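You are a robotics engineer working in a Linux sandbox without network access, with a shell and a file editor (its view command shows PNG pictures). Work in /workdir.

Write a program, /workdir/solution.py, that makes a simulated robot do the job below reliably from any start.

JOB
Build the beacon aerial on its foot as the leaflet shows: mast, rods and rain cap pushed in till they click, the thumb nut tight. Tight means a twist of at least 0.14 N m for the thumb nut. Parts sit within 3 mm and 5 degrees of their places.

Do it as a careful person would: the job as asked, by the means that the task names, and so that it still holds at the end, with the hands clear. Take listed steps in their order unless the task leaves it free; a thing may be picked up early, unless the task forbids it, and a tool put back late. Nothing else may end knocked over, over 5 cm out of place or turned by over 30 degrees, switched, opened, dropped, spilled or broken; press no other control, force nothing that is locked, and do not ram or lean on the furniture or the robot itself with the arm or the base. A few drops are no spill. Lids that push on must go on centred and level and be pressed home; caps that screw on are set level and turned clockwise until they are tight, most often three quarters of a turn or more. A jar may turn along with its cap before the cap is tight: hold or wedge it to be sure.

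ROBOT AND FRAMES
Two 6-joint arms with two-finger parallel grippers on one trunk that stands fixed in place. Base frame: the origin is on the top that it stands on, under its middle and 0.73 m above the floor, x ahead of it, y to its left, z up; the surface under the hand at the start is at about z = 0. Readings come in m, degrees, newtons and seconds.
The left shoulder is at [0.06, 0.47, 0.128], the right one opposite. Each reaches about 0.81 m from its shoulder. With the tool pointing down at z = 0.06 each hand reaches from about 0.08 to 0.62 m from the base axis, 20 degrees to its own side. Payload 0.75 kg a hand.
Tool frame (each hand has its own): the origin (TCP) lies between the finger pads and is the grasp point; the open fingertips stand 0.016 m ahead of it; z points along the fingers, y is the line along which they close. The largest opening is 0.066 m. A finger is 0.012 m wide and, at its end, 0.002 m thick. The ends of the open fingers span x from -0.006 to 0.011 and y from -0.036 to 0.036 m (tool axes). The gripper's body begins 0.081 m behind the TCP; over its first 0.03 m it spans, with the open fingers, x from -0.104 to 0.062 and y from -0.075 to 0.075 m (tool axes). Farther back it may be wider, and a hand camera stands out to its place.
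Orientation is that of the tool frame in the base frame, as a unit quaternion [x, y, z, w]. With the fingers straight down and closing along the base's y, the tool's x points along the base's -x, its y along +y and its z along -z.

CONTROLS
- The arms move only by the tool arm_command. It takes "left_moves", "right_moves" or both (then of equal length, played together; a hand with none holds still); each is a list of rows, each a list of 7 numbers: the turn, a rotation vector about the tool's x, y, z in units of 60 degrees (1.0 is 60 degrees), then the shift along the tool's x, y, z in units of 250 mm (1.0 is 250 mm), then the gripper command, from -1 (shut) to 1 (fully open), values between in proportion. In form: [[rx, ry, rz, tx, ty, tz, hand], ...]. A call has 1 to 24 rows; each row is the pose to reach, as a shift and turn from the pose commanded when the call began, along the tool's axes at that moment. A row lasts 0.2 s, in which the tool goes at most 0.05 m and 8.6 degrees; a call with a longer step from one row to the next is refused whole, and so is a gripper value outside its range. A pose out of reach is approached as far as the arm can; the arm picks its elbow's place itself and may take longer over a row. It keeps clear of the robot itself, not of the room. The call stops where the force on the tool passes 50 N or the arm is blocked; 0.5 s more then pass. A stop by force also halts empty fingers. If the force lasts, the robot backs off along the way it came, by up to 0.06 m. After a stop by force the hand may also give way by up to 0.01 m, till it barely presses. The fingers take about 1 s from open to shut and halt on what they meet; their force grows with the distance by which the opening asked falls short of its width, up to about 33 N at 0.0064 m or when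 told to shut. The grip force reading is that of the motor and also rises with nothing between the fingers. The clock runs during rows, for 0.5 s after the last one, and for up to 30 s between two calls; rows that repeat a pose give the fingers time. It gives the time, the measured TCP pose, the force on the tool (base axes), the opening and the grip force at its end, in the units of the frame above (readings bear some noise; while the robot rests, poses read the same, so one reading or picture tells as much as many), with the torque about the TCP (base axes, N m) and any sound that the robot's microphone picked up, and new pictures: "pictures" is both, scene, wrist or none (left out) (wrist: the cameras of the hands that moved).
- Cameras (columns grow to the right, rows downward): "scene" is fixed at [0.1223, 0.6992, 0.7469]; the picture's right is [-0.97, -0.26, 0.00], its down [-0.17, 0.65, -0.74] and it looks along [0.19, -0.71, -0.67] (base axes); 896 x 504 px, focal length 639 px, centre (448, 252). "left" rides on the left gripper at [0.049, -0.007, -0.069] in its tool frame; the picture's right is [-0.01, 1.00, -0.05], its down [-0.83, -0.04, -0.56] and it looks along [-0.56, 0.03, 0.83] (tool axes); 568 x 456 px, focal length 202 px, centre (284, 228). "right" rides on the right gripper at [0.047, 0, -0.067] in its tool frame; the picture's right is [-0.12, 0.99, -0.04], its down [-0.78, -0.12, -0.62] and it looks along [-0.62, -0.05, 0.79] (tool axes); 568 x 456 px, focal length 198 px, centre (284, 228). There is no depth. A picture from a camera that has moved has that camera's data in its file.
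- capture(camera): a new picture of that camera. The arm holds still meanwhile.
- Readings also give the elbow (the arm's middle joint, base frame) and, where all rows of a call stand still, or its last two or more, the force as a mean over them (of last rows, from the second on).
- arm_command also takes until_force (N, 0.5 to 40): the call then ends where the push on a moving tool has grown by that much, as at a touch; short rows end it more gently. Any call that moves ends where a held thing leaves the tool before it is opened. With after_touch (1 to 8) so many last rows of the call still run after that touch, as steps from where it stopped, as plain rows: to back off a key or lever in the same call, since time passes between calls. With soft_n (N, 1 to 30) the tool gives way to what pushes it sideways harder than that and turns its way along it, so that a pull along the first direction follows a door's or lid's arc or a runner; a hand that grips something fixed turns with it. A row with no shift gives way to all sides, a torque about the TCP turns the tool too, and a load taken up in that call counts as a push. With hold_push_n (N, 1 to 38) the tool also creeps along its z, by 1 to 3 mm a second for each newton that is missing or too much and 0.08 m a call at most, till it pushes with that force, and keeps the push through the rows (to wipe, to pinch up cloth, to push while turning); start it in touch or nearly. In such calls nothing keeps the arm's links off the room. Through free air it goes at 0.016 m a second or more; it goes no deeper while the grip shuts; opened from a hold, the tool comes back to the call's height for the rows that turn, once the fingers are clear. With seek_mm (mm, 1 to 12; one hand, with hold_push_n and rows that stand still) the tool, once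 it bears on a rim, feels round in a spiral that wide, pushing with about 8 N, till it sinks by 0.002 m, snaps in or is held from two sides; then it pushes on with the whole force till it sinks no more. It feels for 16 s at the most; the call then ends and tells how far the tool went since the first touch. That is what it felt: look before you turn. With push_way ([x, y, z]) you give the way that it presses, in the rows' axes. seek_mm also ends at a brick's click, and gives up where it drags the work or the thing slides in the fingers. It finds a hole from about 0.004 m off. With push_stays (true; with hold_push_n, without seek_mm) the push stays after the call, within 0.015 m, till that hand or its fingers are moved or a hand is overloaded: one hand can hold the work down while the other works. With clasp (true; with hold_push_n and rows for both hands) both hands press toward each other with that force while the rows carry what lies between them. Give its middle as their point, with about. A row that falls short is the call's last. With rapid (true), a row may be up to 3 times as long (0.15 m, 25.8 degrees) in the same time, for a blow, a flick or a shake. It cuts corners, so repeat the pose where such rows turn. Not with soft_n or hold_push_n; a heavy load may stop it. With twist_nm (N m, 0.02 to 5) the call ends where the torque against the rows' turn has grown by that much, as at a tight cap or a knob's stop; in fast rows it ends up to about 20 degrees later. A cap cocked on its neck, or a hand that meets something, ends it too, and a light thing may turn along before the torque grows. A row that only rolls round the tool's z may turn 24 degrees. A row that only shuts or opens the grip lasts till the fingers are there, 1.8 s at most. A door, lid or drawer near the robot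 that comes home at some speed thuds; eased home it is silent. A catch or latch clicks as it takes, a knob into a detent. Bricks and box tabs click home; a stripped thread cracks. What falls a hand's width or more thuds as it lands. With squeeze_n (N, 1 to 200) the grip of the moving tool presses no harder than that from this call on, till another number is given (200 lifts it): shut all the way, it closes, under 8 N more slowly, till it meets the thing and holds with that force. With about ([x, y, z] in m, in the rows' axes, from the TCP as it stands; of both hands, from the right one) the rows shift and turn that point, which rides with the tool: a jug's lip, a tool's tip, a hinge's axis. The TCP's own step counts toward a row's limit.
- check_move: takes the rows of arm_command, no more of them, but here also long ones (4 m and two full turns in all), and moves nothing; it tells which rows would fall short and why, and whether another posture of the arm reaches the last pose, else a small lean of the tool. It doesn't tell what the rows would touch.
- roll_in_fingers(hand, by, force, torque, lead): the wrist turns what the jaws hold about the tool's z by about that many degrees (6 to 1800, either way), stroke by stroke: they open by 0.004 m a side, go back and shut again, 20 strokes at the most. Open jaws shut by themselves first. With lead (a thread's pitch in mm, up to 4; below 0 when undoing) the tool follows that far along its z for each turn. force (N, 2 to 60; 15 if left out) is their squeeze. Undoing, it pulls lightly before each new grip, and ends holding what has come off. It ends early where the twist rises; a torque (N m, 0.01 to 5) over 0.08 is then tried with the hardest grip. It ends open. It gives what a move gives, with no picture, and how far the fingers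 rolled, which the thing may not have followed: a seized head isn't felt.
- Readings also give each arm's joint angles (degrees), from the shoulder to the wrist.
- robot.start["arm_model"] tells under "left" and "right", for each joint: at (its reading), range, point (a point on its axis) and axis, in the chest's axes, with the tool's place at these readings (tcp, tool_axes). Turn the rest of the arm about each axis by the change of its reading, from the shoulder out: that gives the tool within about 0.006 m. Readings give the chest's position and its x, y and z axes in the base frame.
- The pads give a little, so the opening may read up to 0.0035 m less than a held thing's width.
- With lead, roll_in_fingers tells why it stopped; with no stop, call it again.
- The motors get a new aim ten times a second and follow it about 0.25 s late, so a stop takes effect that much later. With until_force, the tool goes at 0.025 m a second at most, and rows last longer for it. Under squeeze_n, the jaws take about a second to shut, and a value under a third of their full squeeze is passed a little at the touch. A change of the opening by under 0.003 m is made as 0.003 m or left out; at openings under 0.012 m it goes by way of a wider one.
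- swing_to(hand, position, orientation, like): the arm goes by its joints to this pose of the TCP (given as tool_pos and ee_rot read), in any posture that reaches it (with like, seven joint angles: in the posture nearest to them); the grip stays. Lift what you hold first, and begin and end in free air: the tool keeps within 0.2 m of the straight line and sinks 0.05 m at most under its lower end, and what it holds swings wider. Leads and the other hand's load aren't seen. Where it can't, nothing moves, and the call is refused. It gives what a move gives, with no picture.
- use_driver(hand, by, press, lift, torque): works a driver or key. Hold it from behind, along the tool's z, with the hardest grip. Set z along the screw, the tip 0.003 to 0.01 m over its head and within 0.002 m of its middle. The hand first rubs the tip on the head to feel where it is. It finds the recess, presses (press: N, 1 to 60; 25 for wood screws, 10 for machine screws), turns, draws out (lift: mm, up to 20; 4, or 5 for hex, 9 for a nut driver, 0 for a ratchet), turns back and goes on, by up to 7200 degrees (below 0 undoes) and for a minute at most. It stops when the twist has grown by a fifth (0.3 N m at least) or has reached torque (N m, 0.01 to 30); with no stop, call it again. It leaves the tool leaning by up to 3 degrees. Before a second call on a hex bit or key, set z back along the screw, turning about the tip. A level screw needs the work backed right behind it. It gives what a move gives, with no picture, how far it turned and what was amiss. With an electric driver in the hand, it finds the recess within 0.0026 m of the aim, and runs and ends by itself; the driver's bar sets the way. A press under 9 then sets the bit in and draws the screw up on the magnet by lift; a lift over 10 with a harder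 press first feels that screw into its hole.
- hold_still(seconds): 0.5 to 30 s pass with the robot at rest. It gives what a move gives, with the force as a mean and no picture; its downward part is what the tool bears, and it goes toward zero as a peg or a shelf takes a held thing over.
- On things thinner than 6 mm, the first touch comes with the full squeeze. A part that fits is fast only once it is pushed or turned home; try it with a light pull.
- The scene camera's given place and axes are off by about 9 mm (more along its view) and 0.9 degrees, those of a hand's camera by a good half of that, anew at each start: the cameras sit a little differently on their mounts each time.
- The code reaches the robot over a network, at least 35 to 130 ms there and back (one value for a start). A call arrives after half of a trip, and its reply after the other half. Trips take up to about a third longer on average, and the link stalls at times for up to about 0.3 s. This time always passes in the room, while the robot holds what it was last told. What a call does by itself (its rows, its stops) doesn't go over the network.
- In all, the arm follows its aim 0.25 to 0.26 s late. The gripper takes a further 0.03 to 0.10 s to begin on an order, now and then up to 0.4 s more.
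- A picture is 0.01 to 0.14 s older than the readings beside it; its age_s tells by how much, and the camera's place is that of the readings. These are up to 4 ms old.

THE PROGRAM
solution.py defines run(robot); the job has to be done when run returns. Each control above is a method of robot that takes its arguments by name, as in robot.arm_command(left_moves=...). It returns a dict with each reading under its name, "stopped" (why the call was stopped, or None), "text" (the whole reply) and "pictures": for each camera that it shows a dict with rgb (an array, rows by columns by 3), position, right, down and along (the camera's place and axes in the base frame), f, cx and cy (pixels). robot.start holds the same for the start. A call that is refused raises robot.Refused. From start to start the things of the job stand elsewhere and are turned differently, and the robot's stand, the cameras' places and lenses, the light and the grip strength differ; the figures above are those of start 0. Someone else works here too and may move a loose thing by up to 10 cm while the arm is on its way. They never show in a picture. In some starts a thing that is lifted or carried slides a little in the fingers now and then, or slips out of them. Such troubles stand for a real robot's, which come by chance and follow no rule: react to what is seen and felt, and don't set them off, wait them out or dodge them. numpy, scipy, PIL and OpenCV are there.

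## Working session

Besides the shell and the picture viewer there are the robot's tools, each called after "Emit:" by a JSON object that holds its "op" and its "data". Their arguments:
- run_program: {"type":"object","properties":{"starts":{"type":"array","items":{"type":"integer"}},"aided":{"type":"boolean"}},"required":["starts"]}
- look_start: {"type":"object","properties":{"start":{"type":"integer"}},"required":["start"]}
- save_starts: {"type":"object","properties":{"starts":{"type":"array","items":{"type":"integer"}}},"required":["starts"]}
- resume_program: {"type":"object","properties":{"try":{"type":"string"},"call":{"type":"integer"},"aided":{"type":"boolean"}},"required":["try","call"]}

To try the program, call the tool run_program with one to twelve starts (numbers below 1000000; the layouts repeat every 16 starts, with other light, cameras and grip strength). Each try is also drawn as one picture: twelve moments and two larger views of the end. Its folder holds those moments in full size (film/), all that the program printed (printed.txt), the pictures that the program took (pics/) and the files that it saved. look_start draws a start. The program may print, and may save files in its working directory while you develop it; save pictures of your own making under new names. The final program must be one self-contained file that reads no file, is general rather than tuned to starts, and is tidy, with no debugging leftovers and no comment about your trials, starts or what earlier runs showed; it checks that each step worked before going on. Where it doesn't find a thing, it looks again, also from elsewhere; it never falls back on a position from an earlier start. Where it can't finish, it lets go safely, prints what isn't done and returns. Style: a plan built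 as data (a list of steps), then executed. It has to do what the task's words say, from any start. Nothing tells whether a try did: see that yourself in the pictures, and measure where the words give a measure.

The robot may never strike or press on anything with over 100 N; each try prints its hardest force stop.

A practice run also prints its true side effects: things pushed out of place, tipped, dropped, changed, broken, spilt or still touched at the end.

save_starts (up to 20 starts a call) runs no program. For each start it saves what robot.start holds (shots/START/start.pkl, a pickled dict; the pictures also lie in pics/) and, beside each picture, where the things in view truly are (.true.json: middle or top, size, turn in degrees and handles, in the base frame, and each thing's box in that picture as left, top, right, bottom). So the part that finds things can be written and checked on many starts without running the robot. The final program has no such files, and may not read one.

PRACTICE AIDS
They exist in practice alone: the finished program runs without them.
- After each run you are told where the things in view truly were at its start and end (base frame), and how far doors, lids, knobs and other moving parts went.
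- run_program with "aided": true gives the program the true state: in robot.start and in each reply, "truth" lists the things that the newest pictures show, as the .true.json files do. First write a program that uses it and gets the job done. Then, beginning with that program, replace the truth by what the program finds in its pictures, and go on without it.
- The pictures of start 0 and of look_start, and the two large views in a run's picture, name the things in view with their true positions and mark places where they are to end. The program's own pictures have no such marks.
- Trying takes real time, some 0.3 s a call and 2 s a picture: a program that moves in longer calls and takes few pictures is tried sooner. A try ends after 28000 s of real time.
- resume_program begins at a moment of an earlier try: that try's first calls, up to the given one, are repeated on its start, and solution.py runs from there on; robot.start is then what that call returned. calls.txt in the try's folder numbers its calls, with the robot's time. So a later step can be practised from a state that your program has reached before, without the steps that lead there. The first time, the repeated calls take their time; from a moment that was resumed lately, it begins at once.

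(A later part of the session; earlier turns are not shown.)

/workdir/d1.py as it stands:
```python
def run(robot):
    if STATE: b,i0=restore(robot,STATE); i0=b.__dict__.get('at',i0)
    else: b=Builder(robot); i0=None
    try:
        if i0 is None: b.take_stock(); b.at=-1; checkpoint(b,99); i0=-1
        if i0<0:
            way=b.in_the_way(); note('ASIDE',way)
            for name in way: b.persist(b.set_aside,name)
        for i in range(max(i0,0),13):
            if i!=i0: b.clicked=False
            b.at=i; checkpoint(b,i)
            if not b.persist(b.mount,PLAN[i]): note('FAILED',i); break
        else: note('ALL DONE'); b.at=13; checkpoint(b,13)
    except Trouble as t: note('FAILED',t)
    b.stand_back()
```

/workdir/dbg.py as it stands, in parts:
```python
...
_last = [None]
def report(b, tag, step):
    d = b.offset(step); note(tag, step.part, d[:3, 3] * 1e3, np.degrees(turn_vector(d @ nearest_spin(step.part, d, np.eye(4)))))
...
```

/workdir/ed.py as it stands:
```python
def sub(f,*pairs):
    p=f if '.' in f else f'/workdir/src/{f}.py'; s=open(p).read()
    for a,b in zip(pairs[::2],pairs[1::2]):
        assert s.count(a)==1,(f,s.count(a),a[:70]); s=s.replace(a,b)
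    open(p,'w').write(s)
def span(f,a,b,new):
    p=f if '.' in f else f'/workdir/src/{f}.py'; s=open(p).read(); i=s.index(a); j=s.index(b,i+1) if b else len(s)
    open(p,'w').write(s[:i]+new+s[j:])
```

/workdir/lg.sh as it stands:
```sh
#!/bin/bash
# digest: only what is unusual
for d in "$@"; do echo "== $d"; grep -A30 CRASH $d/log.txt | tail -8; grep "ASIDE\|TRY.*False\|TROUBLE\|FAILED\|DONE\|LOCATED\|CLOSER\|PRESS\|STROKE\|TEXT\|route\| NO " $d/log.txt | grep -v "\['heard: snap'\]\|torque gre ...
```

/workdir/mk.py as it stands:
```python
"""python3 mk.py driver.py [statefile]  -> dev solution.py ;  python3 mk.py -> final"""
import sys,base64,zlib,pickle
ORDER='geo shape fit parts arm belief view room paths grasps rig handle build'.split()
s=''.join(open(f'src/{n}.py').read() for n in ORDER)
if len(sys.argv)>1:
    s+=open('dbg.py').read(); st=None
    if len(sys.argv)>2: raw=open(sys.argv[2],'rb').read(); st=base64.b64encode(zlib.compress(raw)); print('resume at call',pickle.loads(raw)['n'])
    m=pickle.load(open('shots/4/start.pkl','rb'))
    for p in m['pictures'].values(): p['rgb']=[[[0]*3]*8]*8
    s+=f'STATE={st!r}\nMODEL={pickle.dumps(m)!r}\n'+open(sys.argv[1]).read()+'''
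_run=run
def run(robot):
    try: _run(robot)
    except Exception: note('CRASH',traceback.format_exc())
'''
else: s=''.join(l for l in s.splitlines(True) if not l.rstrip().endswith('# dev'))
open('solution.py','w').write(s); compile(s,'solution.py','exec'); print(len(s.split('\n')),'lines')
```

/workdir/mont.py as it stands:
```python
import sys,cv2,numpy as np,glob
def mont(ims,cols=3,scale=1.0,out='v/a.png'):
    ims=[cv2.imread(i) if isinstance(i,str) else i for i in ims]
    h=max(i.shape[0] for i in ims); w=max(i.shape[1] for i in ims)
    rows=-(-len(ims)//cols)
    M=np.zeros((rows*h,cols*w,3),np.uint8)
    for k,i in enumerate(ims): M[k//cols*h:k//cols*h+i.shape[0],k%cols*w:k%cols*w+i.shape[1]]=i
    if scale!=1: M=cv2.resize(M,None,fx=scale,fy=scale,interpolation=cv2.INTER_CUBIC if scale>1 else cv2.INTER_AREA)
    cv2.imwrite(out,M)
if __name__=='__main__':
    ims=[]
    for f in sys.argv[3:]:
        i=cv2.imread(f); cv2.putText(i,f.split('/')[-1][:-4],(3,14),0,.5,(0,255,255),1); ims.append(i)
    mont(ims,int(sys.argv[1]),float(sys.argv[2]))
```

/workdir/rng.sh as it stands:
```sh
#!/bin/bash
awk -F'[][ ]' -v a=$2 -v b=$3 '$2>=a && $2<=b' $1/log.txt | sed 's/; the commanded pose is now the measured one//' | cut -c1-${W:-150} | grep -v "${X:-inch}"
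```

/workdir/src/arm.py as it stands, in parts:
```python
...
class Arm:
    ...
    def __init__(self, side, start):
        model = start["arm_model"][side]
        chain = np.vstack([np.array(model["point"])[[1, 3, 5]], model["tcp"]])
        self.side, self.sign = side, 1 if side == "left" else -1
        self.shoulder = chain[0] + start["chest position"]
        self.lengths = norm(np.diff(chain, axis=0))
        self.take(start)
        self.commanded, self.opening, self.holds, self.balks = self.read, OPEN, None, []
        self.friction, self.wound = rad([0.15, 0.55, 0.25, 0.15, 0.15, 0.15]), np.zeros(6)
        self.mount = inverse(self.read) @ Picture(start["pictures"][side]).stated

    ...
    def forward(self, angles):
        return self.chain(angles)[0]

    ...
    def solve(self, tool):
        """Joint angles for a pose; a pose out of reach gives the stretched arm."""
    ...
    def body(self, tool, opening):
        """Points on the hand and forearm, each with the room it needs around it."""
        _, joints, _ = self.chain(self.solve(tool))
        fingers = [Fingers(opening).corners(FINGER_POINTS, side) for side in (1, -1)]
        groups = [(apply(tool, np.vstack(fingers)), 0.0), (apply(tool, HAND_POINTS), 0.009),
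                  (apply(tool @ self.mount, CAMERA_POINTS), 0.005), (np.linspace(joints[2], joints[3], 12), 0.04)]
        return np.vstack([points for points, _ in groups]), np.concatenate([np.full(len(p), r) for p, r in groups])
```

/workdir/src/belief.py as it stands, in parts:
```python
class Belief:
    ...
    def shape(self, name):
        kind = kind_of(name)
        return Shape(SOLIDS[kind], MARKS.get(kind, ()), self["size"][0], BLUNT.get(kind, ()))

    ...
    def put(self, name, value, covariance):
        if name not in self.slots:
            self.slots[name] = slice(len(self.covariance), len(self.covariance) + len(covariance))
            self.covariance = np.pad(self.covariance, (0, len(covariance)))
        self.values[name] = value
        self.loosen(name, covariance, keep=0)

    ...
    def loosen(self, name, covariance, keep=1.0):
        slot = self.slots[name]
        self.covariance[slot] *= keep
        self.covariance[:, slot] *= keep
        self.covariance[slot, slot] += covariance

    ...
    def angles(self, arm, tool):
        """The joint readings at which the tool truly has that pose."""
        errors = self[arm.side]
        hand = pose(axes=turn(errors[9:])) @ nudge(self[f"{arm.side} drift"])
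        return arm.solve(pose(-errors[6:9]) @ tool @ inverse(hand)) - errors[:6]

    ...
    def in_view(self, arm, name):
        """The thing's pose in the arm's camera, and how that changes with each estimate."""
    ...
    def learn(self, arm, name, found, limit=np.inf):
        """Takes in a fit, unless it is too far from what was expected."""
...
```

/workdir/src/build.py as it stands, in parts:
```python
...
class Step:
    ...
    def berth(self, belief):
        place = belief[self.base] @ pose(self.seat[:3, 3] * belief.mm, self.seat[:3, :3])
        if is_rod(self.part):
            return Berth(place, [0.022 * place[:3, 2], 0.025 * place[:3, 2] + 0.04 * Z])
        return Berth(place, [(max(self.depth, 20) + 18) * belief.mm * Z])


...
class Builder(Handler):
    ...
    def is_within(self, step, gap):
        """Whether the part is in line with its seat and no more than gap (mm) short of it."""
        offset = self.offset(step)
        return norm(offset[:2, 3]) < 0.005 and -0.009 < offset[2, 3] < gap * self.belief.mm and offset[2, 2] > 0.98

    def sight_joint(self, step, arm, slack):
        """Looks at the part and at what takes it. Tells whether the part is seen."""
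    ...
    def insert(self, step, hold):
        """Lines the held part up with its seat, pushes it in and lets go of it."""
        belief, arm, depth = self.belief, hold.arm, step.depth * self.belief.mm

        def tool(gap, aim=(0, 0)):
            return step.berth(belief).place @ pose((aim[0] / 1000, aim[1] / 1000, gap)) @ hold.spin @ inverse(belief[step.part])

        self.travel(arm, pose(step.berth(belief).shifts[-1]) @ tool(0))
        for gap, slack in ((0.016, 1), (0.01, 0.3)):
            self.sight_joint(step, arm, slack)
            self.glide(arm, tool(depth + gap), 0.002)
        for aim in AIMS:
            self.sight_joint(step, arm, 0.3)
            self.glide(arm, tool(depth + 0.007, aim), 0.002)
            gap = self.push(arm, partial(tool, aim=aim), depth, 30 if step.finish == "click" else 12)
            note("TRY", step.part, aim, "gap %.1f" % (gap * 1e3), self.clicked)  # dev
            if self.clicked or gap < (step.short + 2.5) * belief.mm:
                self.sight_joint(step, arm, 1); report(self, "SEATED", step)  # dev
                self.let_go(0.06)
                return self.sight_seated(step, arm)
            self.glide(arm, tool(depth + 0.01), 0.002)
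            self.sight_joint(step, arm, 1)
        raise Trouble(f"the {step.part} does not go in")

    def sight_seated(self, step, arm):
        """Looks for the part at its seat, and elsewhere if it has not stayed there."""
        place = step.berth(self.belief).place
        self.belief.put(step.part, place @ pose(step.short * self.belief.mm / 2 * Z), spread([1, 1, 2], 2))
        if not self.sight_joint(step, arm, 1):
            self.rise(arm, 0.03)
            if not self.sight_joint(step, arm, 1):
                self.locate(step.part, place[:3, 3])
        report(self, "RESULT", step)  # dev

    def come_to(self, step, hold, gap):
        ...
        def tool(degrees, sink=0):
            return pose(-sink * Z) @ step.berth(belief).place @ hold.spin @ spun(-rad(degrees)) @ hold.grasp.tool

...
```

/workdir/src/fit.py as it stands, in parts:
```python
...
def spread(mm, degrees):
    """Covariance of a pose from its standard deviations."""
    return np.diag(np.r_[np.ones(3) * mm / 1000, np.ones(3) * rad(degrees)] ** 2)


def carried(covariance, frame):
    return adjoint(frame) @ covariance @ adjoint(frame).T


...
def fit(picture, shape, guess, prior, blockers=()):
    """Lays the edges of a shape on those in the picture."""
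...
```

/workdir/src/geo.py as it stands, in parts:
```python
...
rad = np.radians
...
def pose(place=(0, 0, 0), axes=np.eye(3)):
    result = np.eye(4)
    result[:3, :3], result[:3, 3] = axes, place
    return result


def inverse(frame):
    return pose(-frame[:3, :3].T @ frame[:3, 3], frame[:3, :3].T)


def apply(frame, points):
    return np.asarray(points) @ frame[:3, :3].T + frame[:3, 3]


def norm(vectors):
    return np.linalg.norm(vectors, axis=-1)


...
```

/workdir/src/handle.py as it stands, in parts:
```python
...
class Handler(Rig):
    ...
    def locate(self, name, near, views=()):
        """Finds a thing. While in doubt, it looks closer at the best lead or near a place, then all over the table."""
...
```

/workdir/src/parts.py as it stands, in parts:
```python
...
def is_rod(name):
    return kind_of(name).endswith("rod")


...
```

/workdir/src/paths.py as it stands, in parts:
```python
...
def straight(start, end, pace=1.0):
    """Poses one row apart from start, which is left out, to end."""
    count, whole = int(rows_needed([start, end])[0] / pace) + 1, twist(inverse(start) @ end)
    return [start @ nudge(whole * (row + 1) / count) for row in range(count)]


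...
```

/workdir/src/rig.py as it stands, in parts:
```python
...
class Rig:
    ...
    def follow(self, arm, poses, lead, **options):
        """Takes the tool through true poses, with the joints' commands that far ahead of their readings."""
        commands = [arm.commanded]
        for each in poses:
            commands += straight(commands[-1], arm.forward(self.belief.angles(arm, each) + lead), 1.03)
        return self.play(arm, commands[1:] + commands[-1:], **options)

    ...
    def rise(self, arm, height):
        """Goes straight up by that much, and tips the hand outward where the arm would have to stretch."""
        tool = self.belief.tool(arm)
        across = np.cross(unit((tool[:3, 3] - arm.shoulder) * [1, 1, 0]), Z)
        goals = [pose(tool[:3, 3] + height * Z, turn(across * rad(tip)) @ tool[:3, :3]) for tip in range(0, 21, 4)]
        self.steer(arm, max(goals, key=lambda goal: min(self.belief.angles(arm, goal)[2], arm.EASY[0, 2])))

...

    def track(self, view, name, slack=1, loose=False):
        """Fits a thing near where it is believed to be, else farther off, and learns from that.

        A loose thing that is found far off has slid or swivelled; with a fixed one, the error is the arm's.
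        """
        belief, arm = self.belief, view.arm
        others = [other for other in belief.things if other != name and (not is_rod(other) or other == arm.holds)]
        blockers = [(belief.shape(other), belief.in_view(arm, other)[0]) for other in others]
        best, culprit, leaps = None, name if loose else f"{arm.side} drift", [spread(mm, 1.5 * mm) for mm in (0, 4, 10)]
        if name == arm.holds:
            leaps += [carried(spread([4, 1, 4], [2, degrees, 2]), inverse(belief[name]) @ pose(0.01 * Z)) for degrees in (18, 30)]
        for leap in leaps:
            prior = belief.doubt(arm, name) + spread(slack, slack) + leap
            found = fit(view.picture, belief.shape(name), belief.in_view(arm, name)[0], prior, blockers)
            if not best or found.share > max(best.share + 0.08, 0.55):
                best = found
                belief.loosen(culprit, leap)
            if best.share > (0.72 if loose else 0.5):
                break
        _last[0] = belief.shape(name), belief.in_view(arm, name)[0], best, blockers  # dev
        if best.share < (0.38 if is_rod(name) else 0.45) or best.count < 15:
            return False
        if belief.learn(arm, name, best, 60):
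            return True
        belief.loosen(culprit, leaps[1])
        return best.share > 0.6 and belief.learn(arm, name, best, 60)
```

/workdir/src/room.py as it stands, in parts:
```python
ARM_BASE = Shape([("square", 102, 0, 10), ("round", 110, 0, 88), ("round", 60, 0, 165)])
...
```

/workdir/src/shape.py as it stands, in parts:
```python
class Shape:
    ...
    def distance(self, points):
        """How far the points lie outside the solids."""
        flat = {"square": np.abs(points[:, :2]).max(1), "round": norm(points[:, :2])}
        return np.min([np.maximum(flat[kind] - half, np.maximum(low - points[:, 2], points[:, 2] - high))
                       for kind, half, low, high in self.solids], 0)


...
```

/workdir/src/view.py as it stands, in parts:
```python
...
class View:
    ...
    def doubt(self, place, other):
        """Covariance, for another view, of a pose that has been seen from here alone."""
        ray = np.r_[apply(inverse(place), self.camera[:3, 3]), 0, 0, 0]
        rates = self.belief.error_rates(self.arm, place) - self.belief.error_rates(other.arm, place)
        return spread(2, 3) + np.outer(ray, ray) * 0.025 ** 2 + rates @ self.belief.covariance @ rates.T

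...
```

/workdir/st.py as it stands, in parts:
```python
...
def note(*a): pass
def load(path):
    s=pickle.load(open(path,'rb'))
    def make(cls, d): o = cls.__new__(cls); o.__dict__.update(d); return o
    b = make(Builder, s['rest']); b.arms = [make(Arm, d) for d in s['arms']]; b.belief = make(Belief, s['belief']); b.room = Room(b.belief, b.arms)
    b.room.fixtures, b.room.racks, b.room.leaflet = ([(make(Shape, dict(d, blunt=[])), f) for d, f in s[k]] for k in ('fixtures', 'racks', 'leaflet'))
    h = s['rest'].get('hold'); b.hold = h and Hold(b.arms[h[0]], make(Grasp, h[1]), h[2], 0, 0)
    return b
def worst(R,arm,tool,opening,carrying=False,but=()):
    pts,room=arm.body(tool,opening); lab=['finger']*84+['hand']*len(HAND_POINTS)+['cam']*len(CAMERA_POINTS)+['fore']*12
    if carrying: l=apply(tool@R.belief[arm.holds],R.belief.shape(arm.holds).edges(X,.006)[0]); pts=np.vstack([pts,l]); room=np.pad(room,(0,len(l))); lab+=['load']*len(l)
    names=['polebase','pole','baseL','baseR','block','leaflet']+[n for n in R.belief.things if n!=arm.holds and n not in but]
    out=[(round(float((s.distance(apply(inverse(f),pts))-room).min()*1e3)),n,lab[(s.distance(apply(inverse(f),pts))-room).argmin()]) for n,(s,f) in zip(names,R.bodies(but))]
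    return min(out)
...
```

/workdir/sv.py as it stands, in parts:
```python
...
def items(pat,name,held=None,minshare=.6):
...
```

```bash
cd /workdir && cat > an62.py <<'E'
exec(open('st.py').read())
s=pickle.load(open('shots/4/start.pkl','rb')); print(s['arm_model']['left']['range'])
b=load('runs/034_start21/state578.pkl'); a=b.arms[0]
for tag,T in (('read',a.read),('true',b.belief.tool(a))):
    print(tag,T[:3,3]*1e3,np.degrees(a.solve(T)),a.width,a.opening,worst(b.room,a,T,a.width,but=['reflector rod 4']))
    with np.printoptions(precision=2): print(T[:3,:3])
    pts,room=a.body(T,a.width); d=ARM_BASE.distance(pts-a.shoulder*[1,1,0])-room
    for i in np.argsort(d)[:4]: print(i,(pts[i]-a.shoulder*[1,1,0])*1e3,'%.0f'%(d[i]*1e3))
m=pickle.load(open('runs/034_start21/moves.pkl','rb'))
for x in m:
    if 375<=x['n']<=379: print(x['n'],a.forward(x['cmd'])[:3,3]*1e3,x['read'][:3,3]*1e3)
b=load('runs/034_start38/state782.pkl'); a=b.arms[0]; print(a.read[:3,3],np.degrees(a.solve(a.read)))
E
python3 an62.py; grep -h -A0 "robot's body" runs/03*/log.txt | cut -c1-200
```

```text
[[-175.0, 175.0], [-104.0, 70.0], [0.0, 0.0], [2.0, 178.0], [-175.0, 175.0], [-105.0, 126.0], [-175.0, 175.0]]
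read [170.8 376.9  32.2] [-30.4  -8.3 145.2  -7.6  66.6 -56.3] 0.0314 0.03164855825132843 (2, 'baseL', 'finger')
[[-0.8  -0.45 -0.4 ]
 [-0.52  0.85  0.09]
 [ 0.3   0.28 -0.91]]
29 [ 88.9 -68.1  77.3] 2
35 [ 91.9 -67.2  93.6] 6
44 [ 108.  -107.1   14.4] 6
45 [ 108.7 -108.4   14. ] 7
true [171.8 374.   35.7] [-29.9  -9.1 144.9  -8.6  67.  -54.1] 0.0314 0.03164855825132843 (4, 'baseL', 'finger')
[[-0.81 -0.43 -0.4 ]
 [-0.5   0.86  0.07]
 [ 0.31  0.26 -0.91]]
29 [ 90.3 -69.3  80. ] 4
35 [ 93.4 -68.   96.3] 8
44 [ 108.8 -110.5   18.4] 9
45 [ 109.5 -111.9   18. ] 10
375 [168.7 376.9  33.1] [171.  376.9  36.1]
376 [168.7 377.1  30.1] [171.1 377.   32.9]
377 [168.7 377.1  30.1] [171.1 377.   32.9]
378 [168.  376.7  22.9] [170.8 376.9  32.2]
379 [173.1 375.5  34.7] [172.4 374.3  31.6]
[0.2 0.  0.2] [-77.5  35.6  34.7  -1.9 125.2 -22.5]
[424 735s] TEXT ["left hand out of reach, approached as far as the arm can: row 1 (row 1: the arm would meet the robot's body; short by 0.007 m and 0.0 degrees)"]
--
[430 751s] TEXT ["left hand out of reach, approached as far as the arm can: row 1 (row 1: the arm would meet the robot's body; short by 0.009 m and 0.0 degrees)"]
--
[450 800s] TEXT ["left hand out of reach, approached as far as the arm can: row 1 (row 1: the arm would meet the robot's body; short by 0.013 m and 1.0 degrees)"]
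--
[456 815s] TEXT ["left hand out of reach, approached as far as the arm can: row 1 (row 1: the arm would meet the robot's body; short by 0.008 m and 0.0 degrees)"]
--
[476 863s] TEXT ["left hand out of reach, approached as far as the arm can: row 1 (row 1: the arm would meet the robot's body; short by 0.007 m and 0.0 degrees)"]
--
[482 879s] TEXT ["left hand out of reach, approached as far as the arm can: row 1 (row 1: the arm would meet the robot's body; short by 0.008 m and 0.0 degrees)"]
--
[378 601s] TEXT ["left hand out of reach, approached as far as the arm can: row 1 (row 1: the arm would meet the robot's body; short by 0.006 m and 1.0 degrees)"]
```

```bash
cd /workdir && python3 - <<'E'
from ed import *
span('rig','    def track(self',None,'''    def leaps(self, arm, name):
        """Covariances of ever larger surprises: a thing can slide and turn on what it rests on, or swivel in the fingers."""
        place, lengths = self.belief[name], (0, 4, 10)
        if name != arm.holds:
            return [carried(spread(mm, np.multiply([0.2, 0.2, 1.5], mm)), pose(axes=place[:3, :3].T)) for mm in lengths]
        swivels = [carried(spread([4, 1, 4], [2, degrees, 2]), inverse(place) @ pose(0.01 * Z)) for degrees in (18, 30)]
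        return [spread(mm, 1.5 * mm) for mm in lengths] + swivels

    def track(self, view, name, slack=1, loose=False):
        """Fits a thing near where it is believed to be, else farther off, and learns from that.

        A loose thing that is found far off has slid or swivelled; with a fixed one, the error is the arm's.
        """
        belief, arm = self.belief, view.arm
        others = [other for other in belief.things if other != name and (not is_rod(other) or other == arm.holds)]
        blockers = [(belief.shape(other), belief.in_view(arm, other)[0]) for other in others]
        best, culprit, leaps = None, name if loose else f"{arm.side} drift", self.leaps(arm, name)
        for rank, leap in enumerate(leaps):
            prior = belief.doubt(arm, name) + spread(slack, slack) + leap
            found = fit(view.picture, belief.shape(name), belief.in_view(arm, name)[0], prior, blockers)
            if not best or found.share > max(best.share + 0.04 * (1 + rank), 0.55):
                best = found
                belief.loosen(culprit, leap)
                note("  leap", name, rank) if rank else 0  # dev
            if best.share > (0.72 if loose else 0.5):
                break
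        _last[0] = belief.shape(name), belief.in_view(arm, name)[0], best, blockers  # dev
        if best.share < (0.38 if is_rod(name) else 0.45) or best.count < 15:
            return False
        if belief.learn(arm, name, best, 60):
            return True
        belief.loosen(culprit, spread(4, 6))
        return best.share > 0.6 and belief.learn(arm, name, best, 60)
''')
sub('rig','''            commands += straight(commands[-1], arm.forward(self.belief.angles(arm, each) + lead), 1.03)
''','''            angles = np.minimum(self.belief.angles(arm, each) + lead, arm.EASY[1] + rad([30, 3, 7, 70, 4, 6]))
            commands += straight(commands[-1], arm.forward(angles), 1.03)
''')
sub('build','''                self.sight_joint(step, arm, 1); report(self, "SEATED", step)  # dev
''','')
E
grep -h "track" runs/034_start*/log.txt | awk '{ok=0; for(i=1;i<=NF;i++) if($i=="ok"||$i=="NO"){k=i; break}; n=""; for(i=4;i<k;i++) if($i !~ /^[0-9]$/) n=n" "$i; split($(k+1),a,"/"); print n"|"a[1]}' | python3 -c "
import sys,numpy as np
R={}
for l in sys.stdin: n,v=l.split('|'); R.setdefault(n,[]).append(float(v))
for n,v in R.items(): print(n,len(v),np.percentile(v,[0,1,5,25,50,90]).round(2))"
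```

```text
 mast 84 [0.   0.42 0.73 0.78 0.82 0.9 ]
 thumb nut 85 [0.69 0.71 0.76 0.83 0.87 0.95]
 rain cap 55 [0.7  0.71 0.76 0.83 0.89 0.97]
 reflector hub 206 [0.61 0.69 0.75 0.84 0.88 0.94]
 foot 55 [0.65 0.67 0.7  0.74 0.79 0.88]
 reflector rod 275 [0.19 0.42 0.58 0.68 0.76 0.87]
 feed hub 284 [0.06 0.62 0.69 0.76 0.82 0.89]
 dipole rod 224 [0.63 0.67 0.72 0.8  0.85 0.91]
```

```bash
cd /workdir && python3 - <<'E'
from ed import *
sub('rig','''            angles = np.minimum(self.belief.angles(arm, each) + lead, arm.EASY[1] + rad([30, 3, 7, 70, 4, 6]))
''','''            angles = np.clip(self.belief.angles(arm, each) + lead, *arm.ends)
''')
sub('arm','''        self.lengths = norm(np.diff(chain, axis=0))
''','''        self.lengths, self.ends = norm(np.diff(chain, axis=0)), rad(np.delete(model["range"], 2, 0) + [1, -1]).T
''')
sub('build','''        place = step.berth(self.belief).place
        self.belief.put(step.part, place @ pose(step.short * self.belief.mm / 2 * Z), spread([1, 1, 2], 2))
        if not self.sight_joint(step, arm, 1):
            self.rise(arm, 0.03)
            if not self.sight_joint(step, arm, 1):
                self.locate(step.part, place[:3, 3])
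        report(self, "RESULT", step)  # dev
''','''        place = step.berth(self.belief).place @ pose(step.short * self.belief.mm / 2 * Z)

        def is_seen():
            self.belief.put(step.part, place, spread([1, 1, 2], 1.5))
            return self.sight_joint(step, arm, 1)

        if not (is_seen() and self.is_within(step, step.depth - 3)):
            self.rise(arm, 0.03)
            if not is_seen():
                self.locate(step.part, place[:3, 3])
        report(self, "RESULT", step)  # dev
''')
E
sed -i 's/|route\\| NO /|route\\|leap\\| NO /' lg.sh; cat lg.sh | tail -1 | cut -c1-200; python3 mk.py d1.py
```

```text
for d in "$@"; do echo "== $d"; grep -A30 CRASH $d/log.txt | tail -8; grep "ASIDE\|TRY.*False\|TROUBLE\|FAILED\|DONE\|LOCATED\|CLOSER\|PRESS\|STROKE\|TEXT\|route\|leap\| NO " $d/log.txt | grep -v "\['
1921 lines
```

Emit:
{"op": "run_program", "data": {"starts": [92,37,48,33,19,20]}}

```text
start 92: the program ran to its end; ended at 1293 s after 829 calls; force stops 0; side effects: none; picture: runs/035_start92/film.png
truly, at the start (base frame, m): reflector hub middle [0.393, 0.121, 0.007], turned -147.0 degrees; feed hub middle [0.227, 0.172, 0.01], turned 63.0 degrees; aerial mast middle [0.434, -0.073, 0.075], turned 21.0 degrees; reflector rod middle [0.288, 0.363, 0.018], turned -82.0 degrees; reflector rod middle [0.294, 0.323, 0.018], turned -82.0 degrees; reflector rod middle [0.299, 0.284, 0.018], turned -82.0 degrees; reflector rod middle [0.305, 0.244, 0.018], turned -82.0 degrees; dipole rod middle [0.234, -0.2, 0.018], turned -92.0 degrees; dipole rod middle [0.232, -0.24, 0.018], turned -92.0 degrees; dipole rod middle [0.231, -0.28, 0.018], turned -92.0 degrees; dipole rod middle [0.229, -0.32, 0.018], turned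 -92.0 degrees; thumb nut middle [0.242, 0.054, 0.002], turned 20.0 degrees; rain cap middle [0.37, -0.145, 0.01], turned -24.0 degrees; reflector rod rack middle [0.308, 0.305, 0.007], turned -82.0 degrees; mast block middle [0.434, -0.073, 0.005], turned -68.0 degrees; dipole rod rack middle [0.253, -0.261, 0.007], turned -92.0 degrees
truly, at the end (base frame, m): reflector hub middle [0.344, -0.012, 0.047], turned 135.0 degrees; feed hub middle [0.344, -0.011, 0.176], turned 135.0 degrees; aerial mast middle [0.344, -0.012, 0.133], turned 45.0 degrees; reflector rod middle [0.272, 0.059, 0.047], turned 45.0 degrees; reflector rod middle [0.416, 0.061, 0.047], turned -45.0 degrees; reflector rod middle [0.273, -0.084, 0.047], turned 135.0 degrees; reflector rod middle [0.417, -0.083, 0.047], turned -135.0 degrees; dipole rod middle [0.409, 0.054, 0.173], turned -45.0 degrees; dipole rod middle [0.279, 0.053, 0.173], turned 45.0 degrees; dipole rod middle [0.409, -0.076, 0.173], turned -135.0 degrees; dipole rod middle [0.28, -0.076, 0.173], turned 135.0 degrees; thumb nut middle [0.344, -0.012, 0.195], turned -177.0 degrees; rain cap middle [0.344, -0.011, 0.202], turned -68.0 degrees; reflector rod rack middle [0.307, 0.307, 0.007], turned -83.0 degrees; dipole rod rack middle [0.253, -0.263, 0.007], turned -92.0 degrees

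start 37: the program ran to its end; ended at 747 s after 436 calls; force stops 6, the hardest at 68 N; side effects: none; picture: runs/035_start37/film.png
truly, at the start (base frame, m): reflector hub middle [0.432, 0.194, 0.009], turned -63.0 degrees; feed hub middle [0.467, -0.227, 0.012], turned -68.0 degrees; aerial mast middle [0.45, -0.043, 0.076], turned -73.0 degrees; reflector rod middle [0.216, 0.399, 0.02], turned -63.0 degrees; reflector rod middle [0.234, 0.363, 0.02], turned -63.0 degrees; reflector rod middle [0.252, 0.328, 0.02], turned -63.0 degrees; reflector rod middle [0.27, 0.293, 0.02], turned -63.0 degrees; dipole rod middle [0.283, -0.228, 0.02], turned -115.0 degrees; dipole rod middle [0.266, -0.263, 0.02], turned -115.0 degrees; dipole rod middle [0.249, -0.299, 0.02], turned -115.0 degrees; dipole rod middle [0.232, -0.335, 0.02], turned -115.0 degrees; thumb nut middle [0.257, 0.159, 0.004], turned -116.0 degrees; rain cap middle [0.273, -0.039, 0.011], turned 28.0 degrees; dipole rod rack middle [0.277, -0.29, 0.008], turned -115.0 degrees; reflector rod rack middle [0.253, 0.351, 0.008], turned -63.0 degrees
truly, at the end (base frame, m): reflector hub middle [0.374, 0.04, 0.048], turned 135.0 degrees; feed hub middle [0.467, -0.227, 0.012], turned -68.0 degrees; aerial mast middle [0.15, -0.101, 0.068], turned -60.0 degrees; reflector rod middle [0.215, 0.4, 0.02], turned -63.0 degrees; reflector rod middle [0.233, 0.364, 0.02], turned -63.0 degrees; reflector rod middle [0.252, 0.329, 0.02], turned -63.0 degrees; reflector rod middle [0.172, 0.025, 0.001], turned 30.0 degrees; dipole rod middle [0.283, -0.228, 0.02], turned -115.0 degrees; dipole rod middle [0.266, -0.263, 0.02], turned -115.0 degrees; dipole rod middle [0.249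, -0.299, 0.02], turned -115.0 degrees; dipole rod middle [0.232, -0.335, 0.02], turned -115.0 degrees; thumb nut middle [0.123, 0.122, 0.004], turned -131.0 degrees; rain cap middle [0.109, 0.046, 0.011], turned 43.0 degrees; reflector rod rack middle [0.253, 0.352, 0.008], turned -63.0 degrees; dipole rod rack middle [0.277, -0.29, 0.008], turned -115.0 degrees
Trouble: the right arm stopped: stopped in row 2 (right hand): the force on the tool passed its limit at 58 N (the readings are from after the stop); the commanded pose is now the measured one.
Trouble: the right arm stopped: stopped in row 3 (right hand): the force on the tool passed its limit at 50 N (the readings are from after the stop); the commanded pose is now the measured one.
Trouble: the right arm stopped: stopped in row 2 (right hand): the force on the tool passed its limit at 68 N (the readings are from after the stop); the commanded pose is now the measured one.
Trouble: the right arm stopped: stopped in row 2 (right hand): the force on the tool passed its limit at 60 N (the readings are from after the stop); the commanded pose is now the measured one.
Trouble: the right arm stopped: stopped in row 2 (right hand): the force on the tool passed its limit at 55 N (the readings are from after the stop); the commanded pose is now the measured one.
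Trouble: the right arm stopped: stopped in row 3 (right hand): the force on the tool passed its limit at 52 N (the readings are from after the stop); the commanded pose is now the measured one.

start 48: the program ran to its end; ended at 1463 s after 947 calls; force stops 0; side effects: none; picture: runs/035_start48/film.png
truly, at the start (base frame, m): reflector hub middle [0.485, 0.046, 0.012], turned -117.0 degrees; feed hub middle [0.221, 0.179, 0.015], turned -105.0 degrees; aerial mast middle [0.445, -0.064, 0.079], turned 28.0 degrees; reflector rod middle [0.443, 0.33, 0.023], turned -116.0 degrees; reflector rod middle [0.425, 0.294, 0.023], turned -116.0 degrees; reflector rod middle [0.408, 0.259, 0.023], turned -116.0 degrees; reflector rod middle [0.39, 0.223, 0.023], turned -116.0 degrees; dipole rod middle [0.256, -0.205, 0.023], turned -111.0 degrees; dipole rod middle [0.242, -0.242, 0.023], turned -111.0 degrees; dipole rod middle [0.227, -0.279, 0.023], turned -111.0 degrees; dipole rod middle [0.213, -0.316, 0.023], turned -111.0 degrees; thumb nut middle [0.34, -0.022, 0.007], turned -41.0 degrees; rain cap middle [0.242, -0.034, 0.015], turned 131.0 degrees; mast block middle [0.445, -0.064, 0.01], turned -61.0 degrees; reflector rod rack middle [0.427, 0.272, 0.012], turned -116.0 degrees; dipole rod rack middle [0.254, -0.268, 0.012], turned -111.0 degrees
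truly, at the end (base frame, m): reflector hub middle [0.292, 0.037, 0.052], turned 130.0 degrees; feed hub middle [0.292, 0.037, 0.18], turned 40.0 degrees; aerial mast middle [0.292, 0.037, 0.137], turned 40.0 degrees; reflector rod middle [0.227, 0.114, 0.052], turned 40.0 degrees; reflector rod middle [0.369, 0.101, 0.052], turned -50.0 degrees; reflector rod middle [0.214, -0.028, 0.052], turned 130.0 degrees; reflector rod middle [0.356, -0.04, 0.052], turned -140.0 degrees; dipole rod middle [0.362, 0.096, 0.177], turned -50.0 degrees; dipole rod middle [0.234, 0.107, 0.177], turned 40.0 degrees; dipole rod middle [0.35, -0.032, 0.177], turned -140.0 degrees; dipole rod middle [0.222, -0.021, 0.177], turned 130.0 degrees; rain cap middle [0.292, 0.037, 0.205], turned 68.0 degrees; dipole rod rack middle [0.254, -0.27, 0.012], turned -112.0 degrees; reflector rod rack middle [0.427, 0.272, 0.012], turned -116.0 degrees
Trouble: the rain cap has been moved.
Trouble: the left arm stopped: stopped in row 7 (left hand): the held thing left the tool; the commanded pose is now the measured one.

start 33: the program ran to its end; ended at 1167 s after 762 calls; force stops 0; side effects: none; picture: runs/035_start33/film.png
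truly, at the start (base frame, m): reflector hub middle [0.534, -0.024, 0.011], turned -170.0 degrees; feed hub middle [0.349, -0.418, 0.014], turned 119.0 degrees; aerial mast middle [0.442, -0.223, 0.079], turned 154.0 degrees; reflector rod middle [0.452, 0.279, 0.022], turned -99.0 degrees; reflector rod middle [0.445, 0.24, 0.022], turned -99.0 degrees; reflector rod middle [0.439, 0.201, 0.022], turned -99.0 degrees; reflector rod middle [0.433, 0.161, 0.022], turned -99.0 degrees; dipole rod middle [0.202, -0.252, 0.022], turned -74.0 degrees; dipole rod middle [0.213, -0.291, 0.022], turned -74.0 degrees; dipole rod middle [0.224, -0.329, 0.022], turned -74.0 degrees; dipole rod middle [0.235, -0.368, 0.022], turned -74.0 degrees; thumb nut middle [0.471, -0.06, 0.006], turned -3.0 degrees; rain cap middle [0.248, -0.044, 0.014], turned -124.0 degrees; mast block middle [0.442, -0.223, 0.009], turned -115.0 degrees; reflector rod rack middle [0.454, 0.219, 0.011], turned -99.0 degrees; dipole rod rack middle [0.239, -0.304, 0.011], turned -74.0 degrees
truly, at the end (base frame, m): reflector hub middle [0.315, -0.092, 0.051], turned -52.0 degrees; feed hub middle [0.314, -0.092, 0.18], turned -141.0 degrees; aerial mast middle [0.314, -0.092, 0.137], turned -142.0 degrees; reflector rod middle [0.252, -0.012, 0.051], turned 38.0 degrees; reflector rod middle [0.395, -0.029, 0.051], turned -52.0 degrees; reflector rod middle [0.234, -0.155, 0.051], turned 128.0 degrees; reflector rod middle [0.377, -0.172, 0.051], turned -142.0 degrees; dipole rod middle [0.386, -0.034, 0.177], turned -51.0 degrees; dipole rod middle [0.257, -0.021, 0.177], turned 39.0 degrees; dipole rod middle [0.372, -0.163, 0.177], turned -141.0 degrees; dipole rod middle [0.243, -0.15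, 0.177], turned 129.0 degrees; rain cap middle [0.314, -0.092, 0.206], turned -24.0 degrees; dipole rod rack middle [0.239, -0.307, 0.011], turned -74.0 degrees; mast block middle [0.439, -0.224, 0.009], turned -115.0 degrees; reflector rod rack middle [0.453, 0.221, 0.011], turned -99.0 degrees

start 19: the program ran to its end; ended at 1454 s after 984 calls; force stops 0; side effects: none; picture: runs/035_start19/film.png
truly, at the start (base frame, m): reflector hub middle [0.22, 0.291, 0.005], turned -147.0 degrees; feed hub middle [0.412, -0.011, 0.008], turned -42.0 degrees; aerial mast middle [0.334, -0.141, 0.069], turned 129.0 degrees; reflector rod middle [0.363, 0.378, 0.016], turned -93.0 degrees; reflector rod middle [0.361, 0.34, 0.016], turned -93.0 degrees; reflector rod middle [0.359, 0.303, 0.016], turned -93.0 degrees; reflector rod middle [0.357, 0.266, 0.016], turned -93.0 degrees; dipole rod middle [0.262, -0.261, 0.01], turned -126.0 degrees; dipole rod middle [0.241, -0.292, 0.011], turned -126.0 degrees; dipole rod middle [0.219, -0.322, 0.011], turned -126.0 degrees; dipole rod middle [0.196, -0.352, 0.011], turned -126.0 degrees; thumb nut middle [0.162, 0.139, 0.001], turned -139.0 degrees; rain cap middle [0.278, 0.116, 0.008], turned 150.0 degrees; mast block middle [0.334, -0.141, 0.003], turned -132.0 degrees; reflector rod rack middle [0.371, 0.321, 0.005], turned -93.0 degrees; dipole rod rack middle [0.297, -0.34, 0.005], turned -129.0 degrees
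truly, at the end (base frame, m): reflector hub middle [0.297, 0.019, 0.043], turned 40.0 degrees; feed hub middle [0.297, 0.02, 0.164], turned -49.0 degrees; aerial mast middle [0.297, 0.019, 0.123], turned 41.0 degrees; reflector rod middle [0.235, 0.092, 0.043], turned 40.0 degrees; reflector rod middle [0.37, 0.081, 0.043], turned -50.0 degrees; reflector rod middle [0.224, -0.043, 0.043], turned 130.0 degrees; reflector rod middle [0.359, -0.054, 0.043], turned -140.0 degrees; dipole rod middle [0.362, 0.077, 0.161], turned -49.0 degrees; dipole rod middle [0.24, 0.084, 0.161], turned 41.0 degrees; dipole rod middle [0.354, -0.045, 0.161], turned -139.0 degrees; dipole rod middle [0.232, -0.037, 0.161], turned 131.0 degrees; rain cap middle [0.297, 0.02, 0.188], turned -169.0 degrees; dipole rod rack middle [0.297, -0.34, 0.005], turned -129.0 degrees; reflector rod rack middle [0.371, 0.324, 0.005], turned -93.0 degrees
Trouble: the rain cap does not go in.

start 20: the program ran to its end; ended at 1135 s after 698 calls; force stops 0; side effects: none; picture: runs/035_start20/film.png
truly, at the start (base frame, m): reflector hub middle [0.179, 0.117, 0.006], turned 131.0 degrees; feed hub middle [0.426, -0.083, 0.009], turned -119.0 degrees; aerial mast middle [0.332, -0.073, 0.072], turned -75.0 degrees; reflector rod middle [0.374, 0.352, 0.017], turned -128.0 degrees; reflector rod middle [0.35, 0.321, 0.017], turned -128.0 degrees; reflector rod middle [0.326, 0.291, 0.017], turned -128.0 degrees; reflector rod middle [0.302, 0.26, 0.017], turned -128.0 degrees; dipole rod middle [0.196, -0.165, 0.017], turned -77.0 degrees; dipole rod middle [0.204, -0.203, 0.017], turned -77.0 degrees; dipole rod middle [0.213, -0.241, 0.017], turned -77.0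 degrees; dipole rod middle [0.221, -0.279, 0.017], turned -77.0 degrees; thumb nut middle [0.382, 0.084, 0.002], turned -124.0 degrees; rain cap middle [0.236, -0.088, 0.009], turned 66.0 degrees; reflector rod rack middle [0.347, 0.299, 0.006], turned -128.0 degrees; mast block middle [0.332, -0.073, 0.004], turned -84.0 degrees; dipole rod rack middle [0.229, -0.218, 0.006], turned -77.0 degrees
truly, at the end (base frame, m): reflector hub middle [0.291, 0.105, 0.045], turned 128.0 degrees; feed hub middle [0.29, 0.105, 0.17], turned -52.0 degrees; aerial mast middle [0.291, 0.105, 0.128], turned -52.0 degrees; reflector rod middle [0.23, 0.183, 0.045], turned 38.0 degrees; reflector rod middle [0.368, 0.166, 0.045], turned -52.0 degrees; reflector rod middle [0.213, 0.045, 0.045], turned 128.0 degrees; reflector rod middle [0.351, 0.028, 0.045], turned -142.0 degrees; dipole rod middle [0.36, 0.16, 0.167], turned -52.0 degrees; dipole rod middle [0.236, 0.175, 0.167], turned 38.0 degrees; dipole rod middle [0.345, 0.035, 0.167], turned -142.0 degrees; dipole rod middle [0.221, 0.05, 0.167], turned 128.0 degrees; thumb nut middle [0.291, 0.105, 0.188], turned -127.0 degrees; rain cap middle [0.29, 0.105, 0.195], turned -1.0 degrees; reflector rod rack middle [0.347, 0.299, 0.006], turned -128.0 degrees; dipole rod rack middle [0.228, -0.218, 0.006], turned -78.0 degrees; leaflet middle [0.434, -0.899, 0.126], turned 83.0 degrees
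```

```bash
cd /workdir && N=28 ./lg.sh runs/035_start{37,19,48,92,33,20} | cut -c1-130
```

```text
== runs/035_start37
[33 72s] LOCATED reflector rod 2 90.5 [138.7 357.4  22.2] 1.14 1
[39 84s] LOCATED reflector rod 3 90.5 [174.3 287.1  23.4] 1.19 1
[39 84s] ASIDE ['mast', 'thumb nut', 'rain cap']
[210 364s] TEXT ['stopped in row 2 (right hand): the force on the tool passed its limit at 58 N (the readings are from after the s
[210 364s] TROUBLE the right arm stopped: stopped in row 2 (right hand): the force on the tool passed its limit at 58 N (the readi
[251 432s] TEXT ['stopped in row 3 (right hand): the force on the tool passed its limit at 50 N (the readings are from after the s
[251 432s] TROUBLE the right arm stopped: stopped in row 3 (right hand): the force on the tool passed its limit at 50 N (the readi
[296 508s] TEXT ['stopped in row 2 (right hand): the force on the tool passed its limit at 68 N (the readings are from after the s
[296 508s] TROUBLE the right arm stopped: stopped in row 2 (right hand): the force on the tool passed its limit at 68 N (the readi
[340 579s] TEXT ['stopped in row 2 (right hand): the force on the tool passed its limit at 60 N (the readings are from after the s
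[340 579s] TROUBLE the right arm stopped: stopped in row 2 (right hand): the force on the tool passed its limit at 60 N (the readi
[359 613s]   leap reflector rod 1 1
[385 653s] TEXT ['stopped in row 2 (right hand): the force on the tool passed its limit at 55 N (the readings are from after the s
[385 653s] TROUBLE the right arm stopped: stopped in row 2 (right hand): the force on the tool passed its limit at 55 N (the readi
[432 738s] TEXT ['stopped in row 3 (right hand): the force on the tool passed its limit at 52 N (the readings are from after the s
[432 738s] TROUBLE the right arm stopped: stopped in row 3 (right hand): the force on the tool passed its limit at 52 N (the readi
[432 738s] FAILED 1
== runs/035_start19
[33 74s] LOCATED reflector rod 4 90.5 [282.3 381.6  22.6] 1.20 1
[33 74s] ASIDE ['thumb nut']
[182 304s] TEXT ['heard: snap', 'stopped in row 5 (left hand): the arm was blocked']
[363 554s]   leap thumb nut 2
[400 601s] STROKE left -136 136 -1.1105475285564963
[779 1214s]   leap rain cap 2
[795 1232s] TRY rain cap (0, 0) gap 5.3 False
[811 1250s] TRY rain cap (0, 0) gap 5.7 False
[824 1264s] TRY rain cap (0, 0) gap 5.6 False
[840 1281s] TRY rain cap (1.5, 0) gap 5.0 False
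[854 1296s] TRY rain cap (-1.5, 0) gap 6.2 False
[870 1313s] TRY rain cap (0, 1.5) gap 5.6 False
[886 1331s] TRY rain cap (0, -1.5) gap 5.4 False
[901 1347s] TRY rain cap (3, 0) gap 5.3 False
[919 1367s] TRY rain cap (-3, 0) gap 5.5 False
[923 1371s] TROUBLE the rain cap does not go in
[981 1446s] ALL DONE
== runs/035_start48
[26 46s] ASIDE ['feed hub', 'thumb nut', 'rain cap']
[84 174s]   track rain cap NO 0.07/7 [-2.9 -2.4 -3. ] [ 0.5 -0.1  0.1] s 0.979
[90 184s] LOCATED rain cap 0 [188.7  25.8   0.3] 0.90 1
[90 184s] TROUBLE the rain cap has been moved
[232 383s] TRY reflector rod 2 (0, 0) gap 11.0 False
[440 660s] TRY feed hub (0, 0) gap 20.9 False
[484 713s] TEXT ['stopped in row 7 (left hand): the held thing left the tool']
[484 713s] TROUBLE the left arm stopped: stopped in row 7 (left hand): the held thing left the tool
[493 727s] LOCATED thumb nut 180 [137.9 256.7  14.2] 0.75 1
[574 848s] STROKE left -256 16 -0.8158846134328521
[769 1216s] TRY dipole rod 2 (0, 0) gap 11.7 False
[784 1233s] TRY dipole rod 2 (0, 0) gap 11.9 False
[878 1364s] TRY dipole rod 4 (0, 0) gap 11.1 False
[944 1456s] ALL DONE
== runs/035_start92
[26 46s] ASIDE ['mast', 'thumb nut']
[156 263s]   leap reflector rod 1 1
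[220 351s] TEXT ['heard: snap', 'stopped in row 5 (left hand): the arm was blocked']
[258 403s] TEXT ['heard: snap', 'stopped in row 5 (left hand): the arm was blocked']
[402 606s]   leap thumb nut 1
[429 640s] TRY thumb nut (0, 0) gap 16.5 False
[455 668s] STROKE right -64 72 -2.0520005219943873
[640 1031s] TRY dipole rod 1 (0, 0) gap 10.7 False
[826 1286s] ALL DONE
== runs/035_start33
[26 46s] ASIDE ['mast', 'rain cap']
[234 370s] TEXT ['heard: snap', 'stopped in row 5 (left hand): the arm was blocked']
[277 426s] TEXT ['stopped in row 5 (left hand): the arm was blocked']
[278 429s] TEXT ['stopped in row 8 (left hand): the arm was blocked']
[279 431s] TEXT ['stopped in row 8 (left hand): the arm was blocked']
[280 433s] TEXT ['heard: snap', 'stopped in row 8 (left hand): the arm was blocked']
[466 685s] STROKE right -24 264 -0.681951613269321
[661 1029s] TEXT ['heard: snap', 'stopped in row 5 (right hand): the arm was blocked']
[733 1132s] TRY rain cap (0, 0) gap 5.0 False
[759 1161s] ALL DONE
== runs/035_start20
[26 48s] ASIDE []
[183 294s] TEXT ['heard: snap', 'stopped in row 5 (left hand): the arm was blocked']
[372 571s] STROKE left -256 32 -0.6096577190179892
[610 1004s] TEXT ['heard: snap', 'stopped in row 5 (right hand): the arm was blocked']
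[694 1124s] ALL DONE
```

```bash
cd /workdir && X=zzz W=120 ./rng.sh runs/035_start37 176 214; sed -n 208,212p runs/035_start37/calls.txt | cut -c1-200
```

```text
[176 313s]   track reflector rod 1 ok 0.70/73 [ 0.2  0.2 -0. ] [ 0.3 -0.7  0. ] s 0.987
[178 316s]   track reflector rod 1 ok 0.81/108 [ 0.4 -0.2  0.1] [ 0.  -0.6  0. ] s 0.987
[180 318s]   track reflector rod 1 ok 0.80/133 [ 0.3 -0.1  0.1] [ 0.1 -0.3  0. ] s 0.987
[183 322s] grip reflector rod 1 11.5 of 12.6
[185 325s]   track reflector rod 1 ok 0.80/117 [0.7 0.7 0.1] [ 0.2 -0.5  0. ] s 0.987
[187 329s]   track reflector rod 1 ok 0.78/114 [0.4 0.  0. ] [-0.1 -0.1 -0. ] s 0.987
[188 331s] inch gap 8.1 lat [-1.   0.1  0. ] F 0.5
[189 332s] inch gap 6.4 lat [-0.9  0.1  0. ] F 1.1
[190 333s] inch gap 4.5 lat [ 0.5 -0.7  0. ] F 1.5
[191 334s] inch gap 0.4 lat [2. 0. 0.] F 0.4
[192 335s] push gap -1.0 lat [ 1.4 -0.6  0. ] rot [-0.1 -0.4 -0. ] F 2.5 of 0 [ 1.2 -1.1 -2.5]
[193 336s] push gap -1.0 lat [ 1.4 -0.6  0. ] rot [-0.1 -0.4 -0. ] F 4.5 of 0 [ 0.1 -2.1 -4.5]
[196 341s] PLAN reflector rod 1 right -0.7 None
[201 353s]   track reflector rod 1 ok 0.58/63 [ 1.7 -5.8 -4.2] [ 1.1  3.  -0. ] s 0.987
[204 357s]   track reflector rod 1 ok 0.67/92 [ 0.8 -1.3 -0.4] [-0.  -0.6  0. ] s 0.986
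[206 359s]   track reflector rod 1 ok 0.68/121 [ 0.8 -0.6  0.1] [-0.7  0.6  0. ] s 0.986
[210 364s] TEXT ['stopped in row 2 (right hand): the force on the tool passed its limit at 58 N (the readings are from a
[210 364s] TROUBLE the right arm stopped: stopped in row 2 (right hand): the force on the tool passed its limit at 58 N 
[210 364s] CHECKPOINT 410
[212 367s] PLAN reflector rod 1 left -1.6 [209.7  26.5   6.7]
208 361.8 s arm_command
209 363.5 s arm_command
210 364.3 s arm_command
211 365.8 s arm_command
212 367.2 s arm_command
```

```bash
cd /workdir && cat > mv.py <<'E'
exec(open('st.py').read())
d,lo,hi=sys.argv[1],int(sys.argv[2]),int(sys.argv[3])
b=load(sorted(glob.glob(d+'/state*.pkl'),key=lambda f:abs(pickle.load(open(f,'rb'))['n']-hi))[0])
for x in pickle.load(open(d+'/moves.pkl','rb')):
    if lo<=x['n']<=hi:
        a=b.arms[x['side']=='right']; a.read=x['read']; a.angles=x['angles']; T=b.belief.tool(a)
        tip=apply(T,[(0.004,s*.015,.016) for s in (1,-1)])[:,2]*1e3
        print(x['n'],x['side'][0],x['rows'],'cmd',a.forward(x['cmd'])[:3,3]*1e3,'read',x['read'][:3,3]*1e3,'tips z',tip,'F',x['force'],'q',np.degrees(x['q']).round())
E
python3 mv.py runs/035_start37 204 212; python3 mv.py runs/035_start37 247 251;  python3 mv.py runs/035_start37 190 193; rm -f v/a.png; python3 mont.py 2 0.6 runs/035_start37/o0201.jpg runs/035_start37/o0206.jpg
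```

```text
204 r 1 cmd [199.3  28.5  34.2] read [201.5  27.3  25.4] tips z [31.1 31.2] F [ 0.2  0.2 -0.7] q [70. 36. 77. 13. 63. 87.]
205 r 4 cmd [196.4  26.3   6. ] read [199.7  26.5   7. ] tips z [12.5 12.6] F [ 2.1 -0.1  8.1] q [70. 37. 79. 13. 61. 87.]
206 r 1 cmd [196.4  26.3   6. ] read [199.7  26.5   7. ] tips z [12.5 12.6] F [ 0.8 -0.3  6.5] q [70. 37. 79. 13. 61. 87.]
207 r 3 cmd [198.9  25.4  -3.5] read [200.   26.7   6.8] tips z [12.7 12.7] F [-1.5 -6.  19.2] q [69. 37. 79. 14. 60. 86.]
208 r 3 cmd [196.6  25.3 -12.9] read [200.2  27.4   7. ] tips z [12.8 12.7] F [ -3.  -13.7  30.7] q [70. 37. 79. 14. 60. 86.]
209 r 3 cmd [195.9  23.9 -22.3] read [200.3  27.8   7.1] tips z [12.9 12.7] F [ -4.  -19.3  44.9] q [70. 37. 79. 14. 60. 86.]
210 r 3 cmd [195.1  21.9 -31.8] read [200.5  28.2   7.6] tips z [13.5 13.2] F [-1.  -0.5  0.1] q [70. 37. 79. 14. 60. 86.]
211 l 3 cmd [265.6 522.  248.6] read [265.5 519.1 243.2] tips z [232.5 232.7] F [ 0.  -0.2  0.4] q [ 13. -28. 114.   1.  94.  11.]
212 r 3 cmd [200.5  28.2   7.6] read [200.2  27.9   7.6] tips z [13.5 13.2] F [-0.9 -1.5 -0.6] q [70. 37. 79. 14. 60. 86.]
247 r 4 cmd [222.6  -3.2   5.7] read [222.8  -2.5   8.8] tips z [12.2 12.2] F [ 1.7 -1.3  5.7] q [ 67.  30.  92.  12.  48. 112.]
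248 r 1 cmd [222.6  -3.2   5.7] read [222.8  -2.5   8.8] tips z [12.2 12.2] F [ 1.2 -1.5  6.4] q [ 67.  30.  92.  12.  48. 112.]
249 r 3 cmd [221.9  -2.6  -3.2] read [223.3  -2.3   9.1] tips z [12.6 12.4] F [ -2.7 -11.   23.2] q [ 67.  29.  93.  13.  47. 111.]
250 r 3 cmd [222.1   0.9  -9.7] read [223.6  -1.9   9.1] tips z [12.6 12.4] F [ -4.9 -21.8  30.5] q [ 67.  29.  93.  13.  47. 111.]
251 r 3 cmd [221.1   0.4 -19. ] read [222.9  -2.6   9. ] tips z [12.5 12.4] F [-1.  -3.3  5.3] q [ 67.  29.  92.  13.  47. 111.]
190 l 3 cmd [203.3  24.1  17.5] read [205.7  25.2  16.7] tips z [7.7 7.6] F [ 0.3 -0.8  1.5] q [-68.  39.  73.  -8.  82. -37.]
191 l 3 cmd [204.1  23.9  16. ] read [204.2  24.5  12.6] tips z [3.6 3.6] F [-0.7  1.4  0.4] q [-68.  40.  73.  -9.  81. -37.]
192 l 2 cmd [205.   23.7  12.7] read [204.8  25.1  11.2] tips z [2.2 2.2] F [-1.9  2.5  2.9] q [-68.  40.  73.  -9.  81. -37.]
193 l 2 cmd [205.   23.7  11.3] read [204.8  25.1  11.2] tips z [2.2 2.2] F [-0.8  3.5  4.9] q [-68.  40.  73.  -9.  81. -37.]
```

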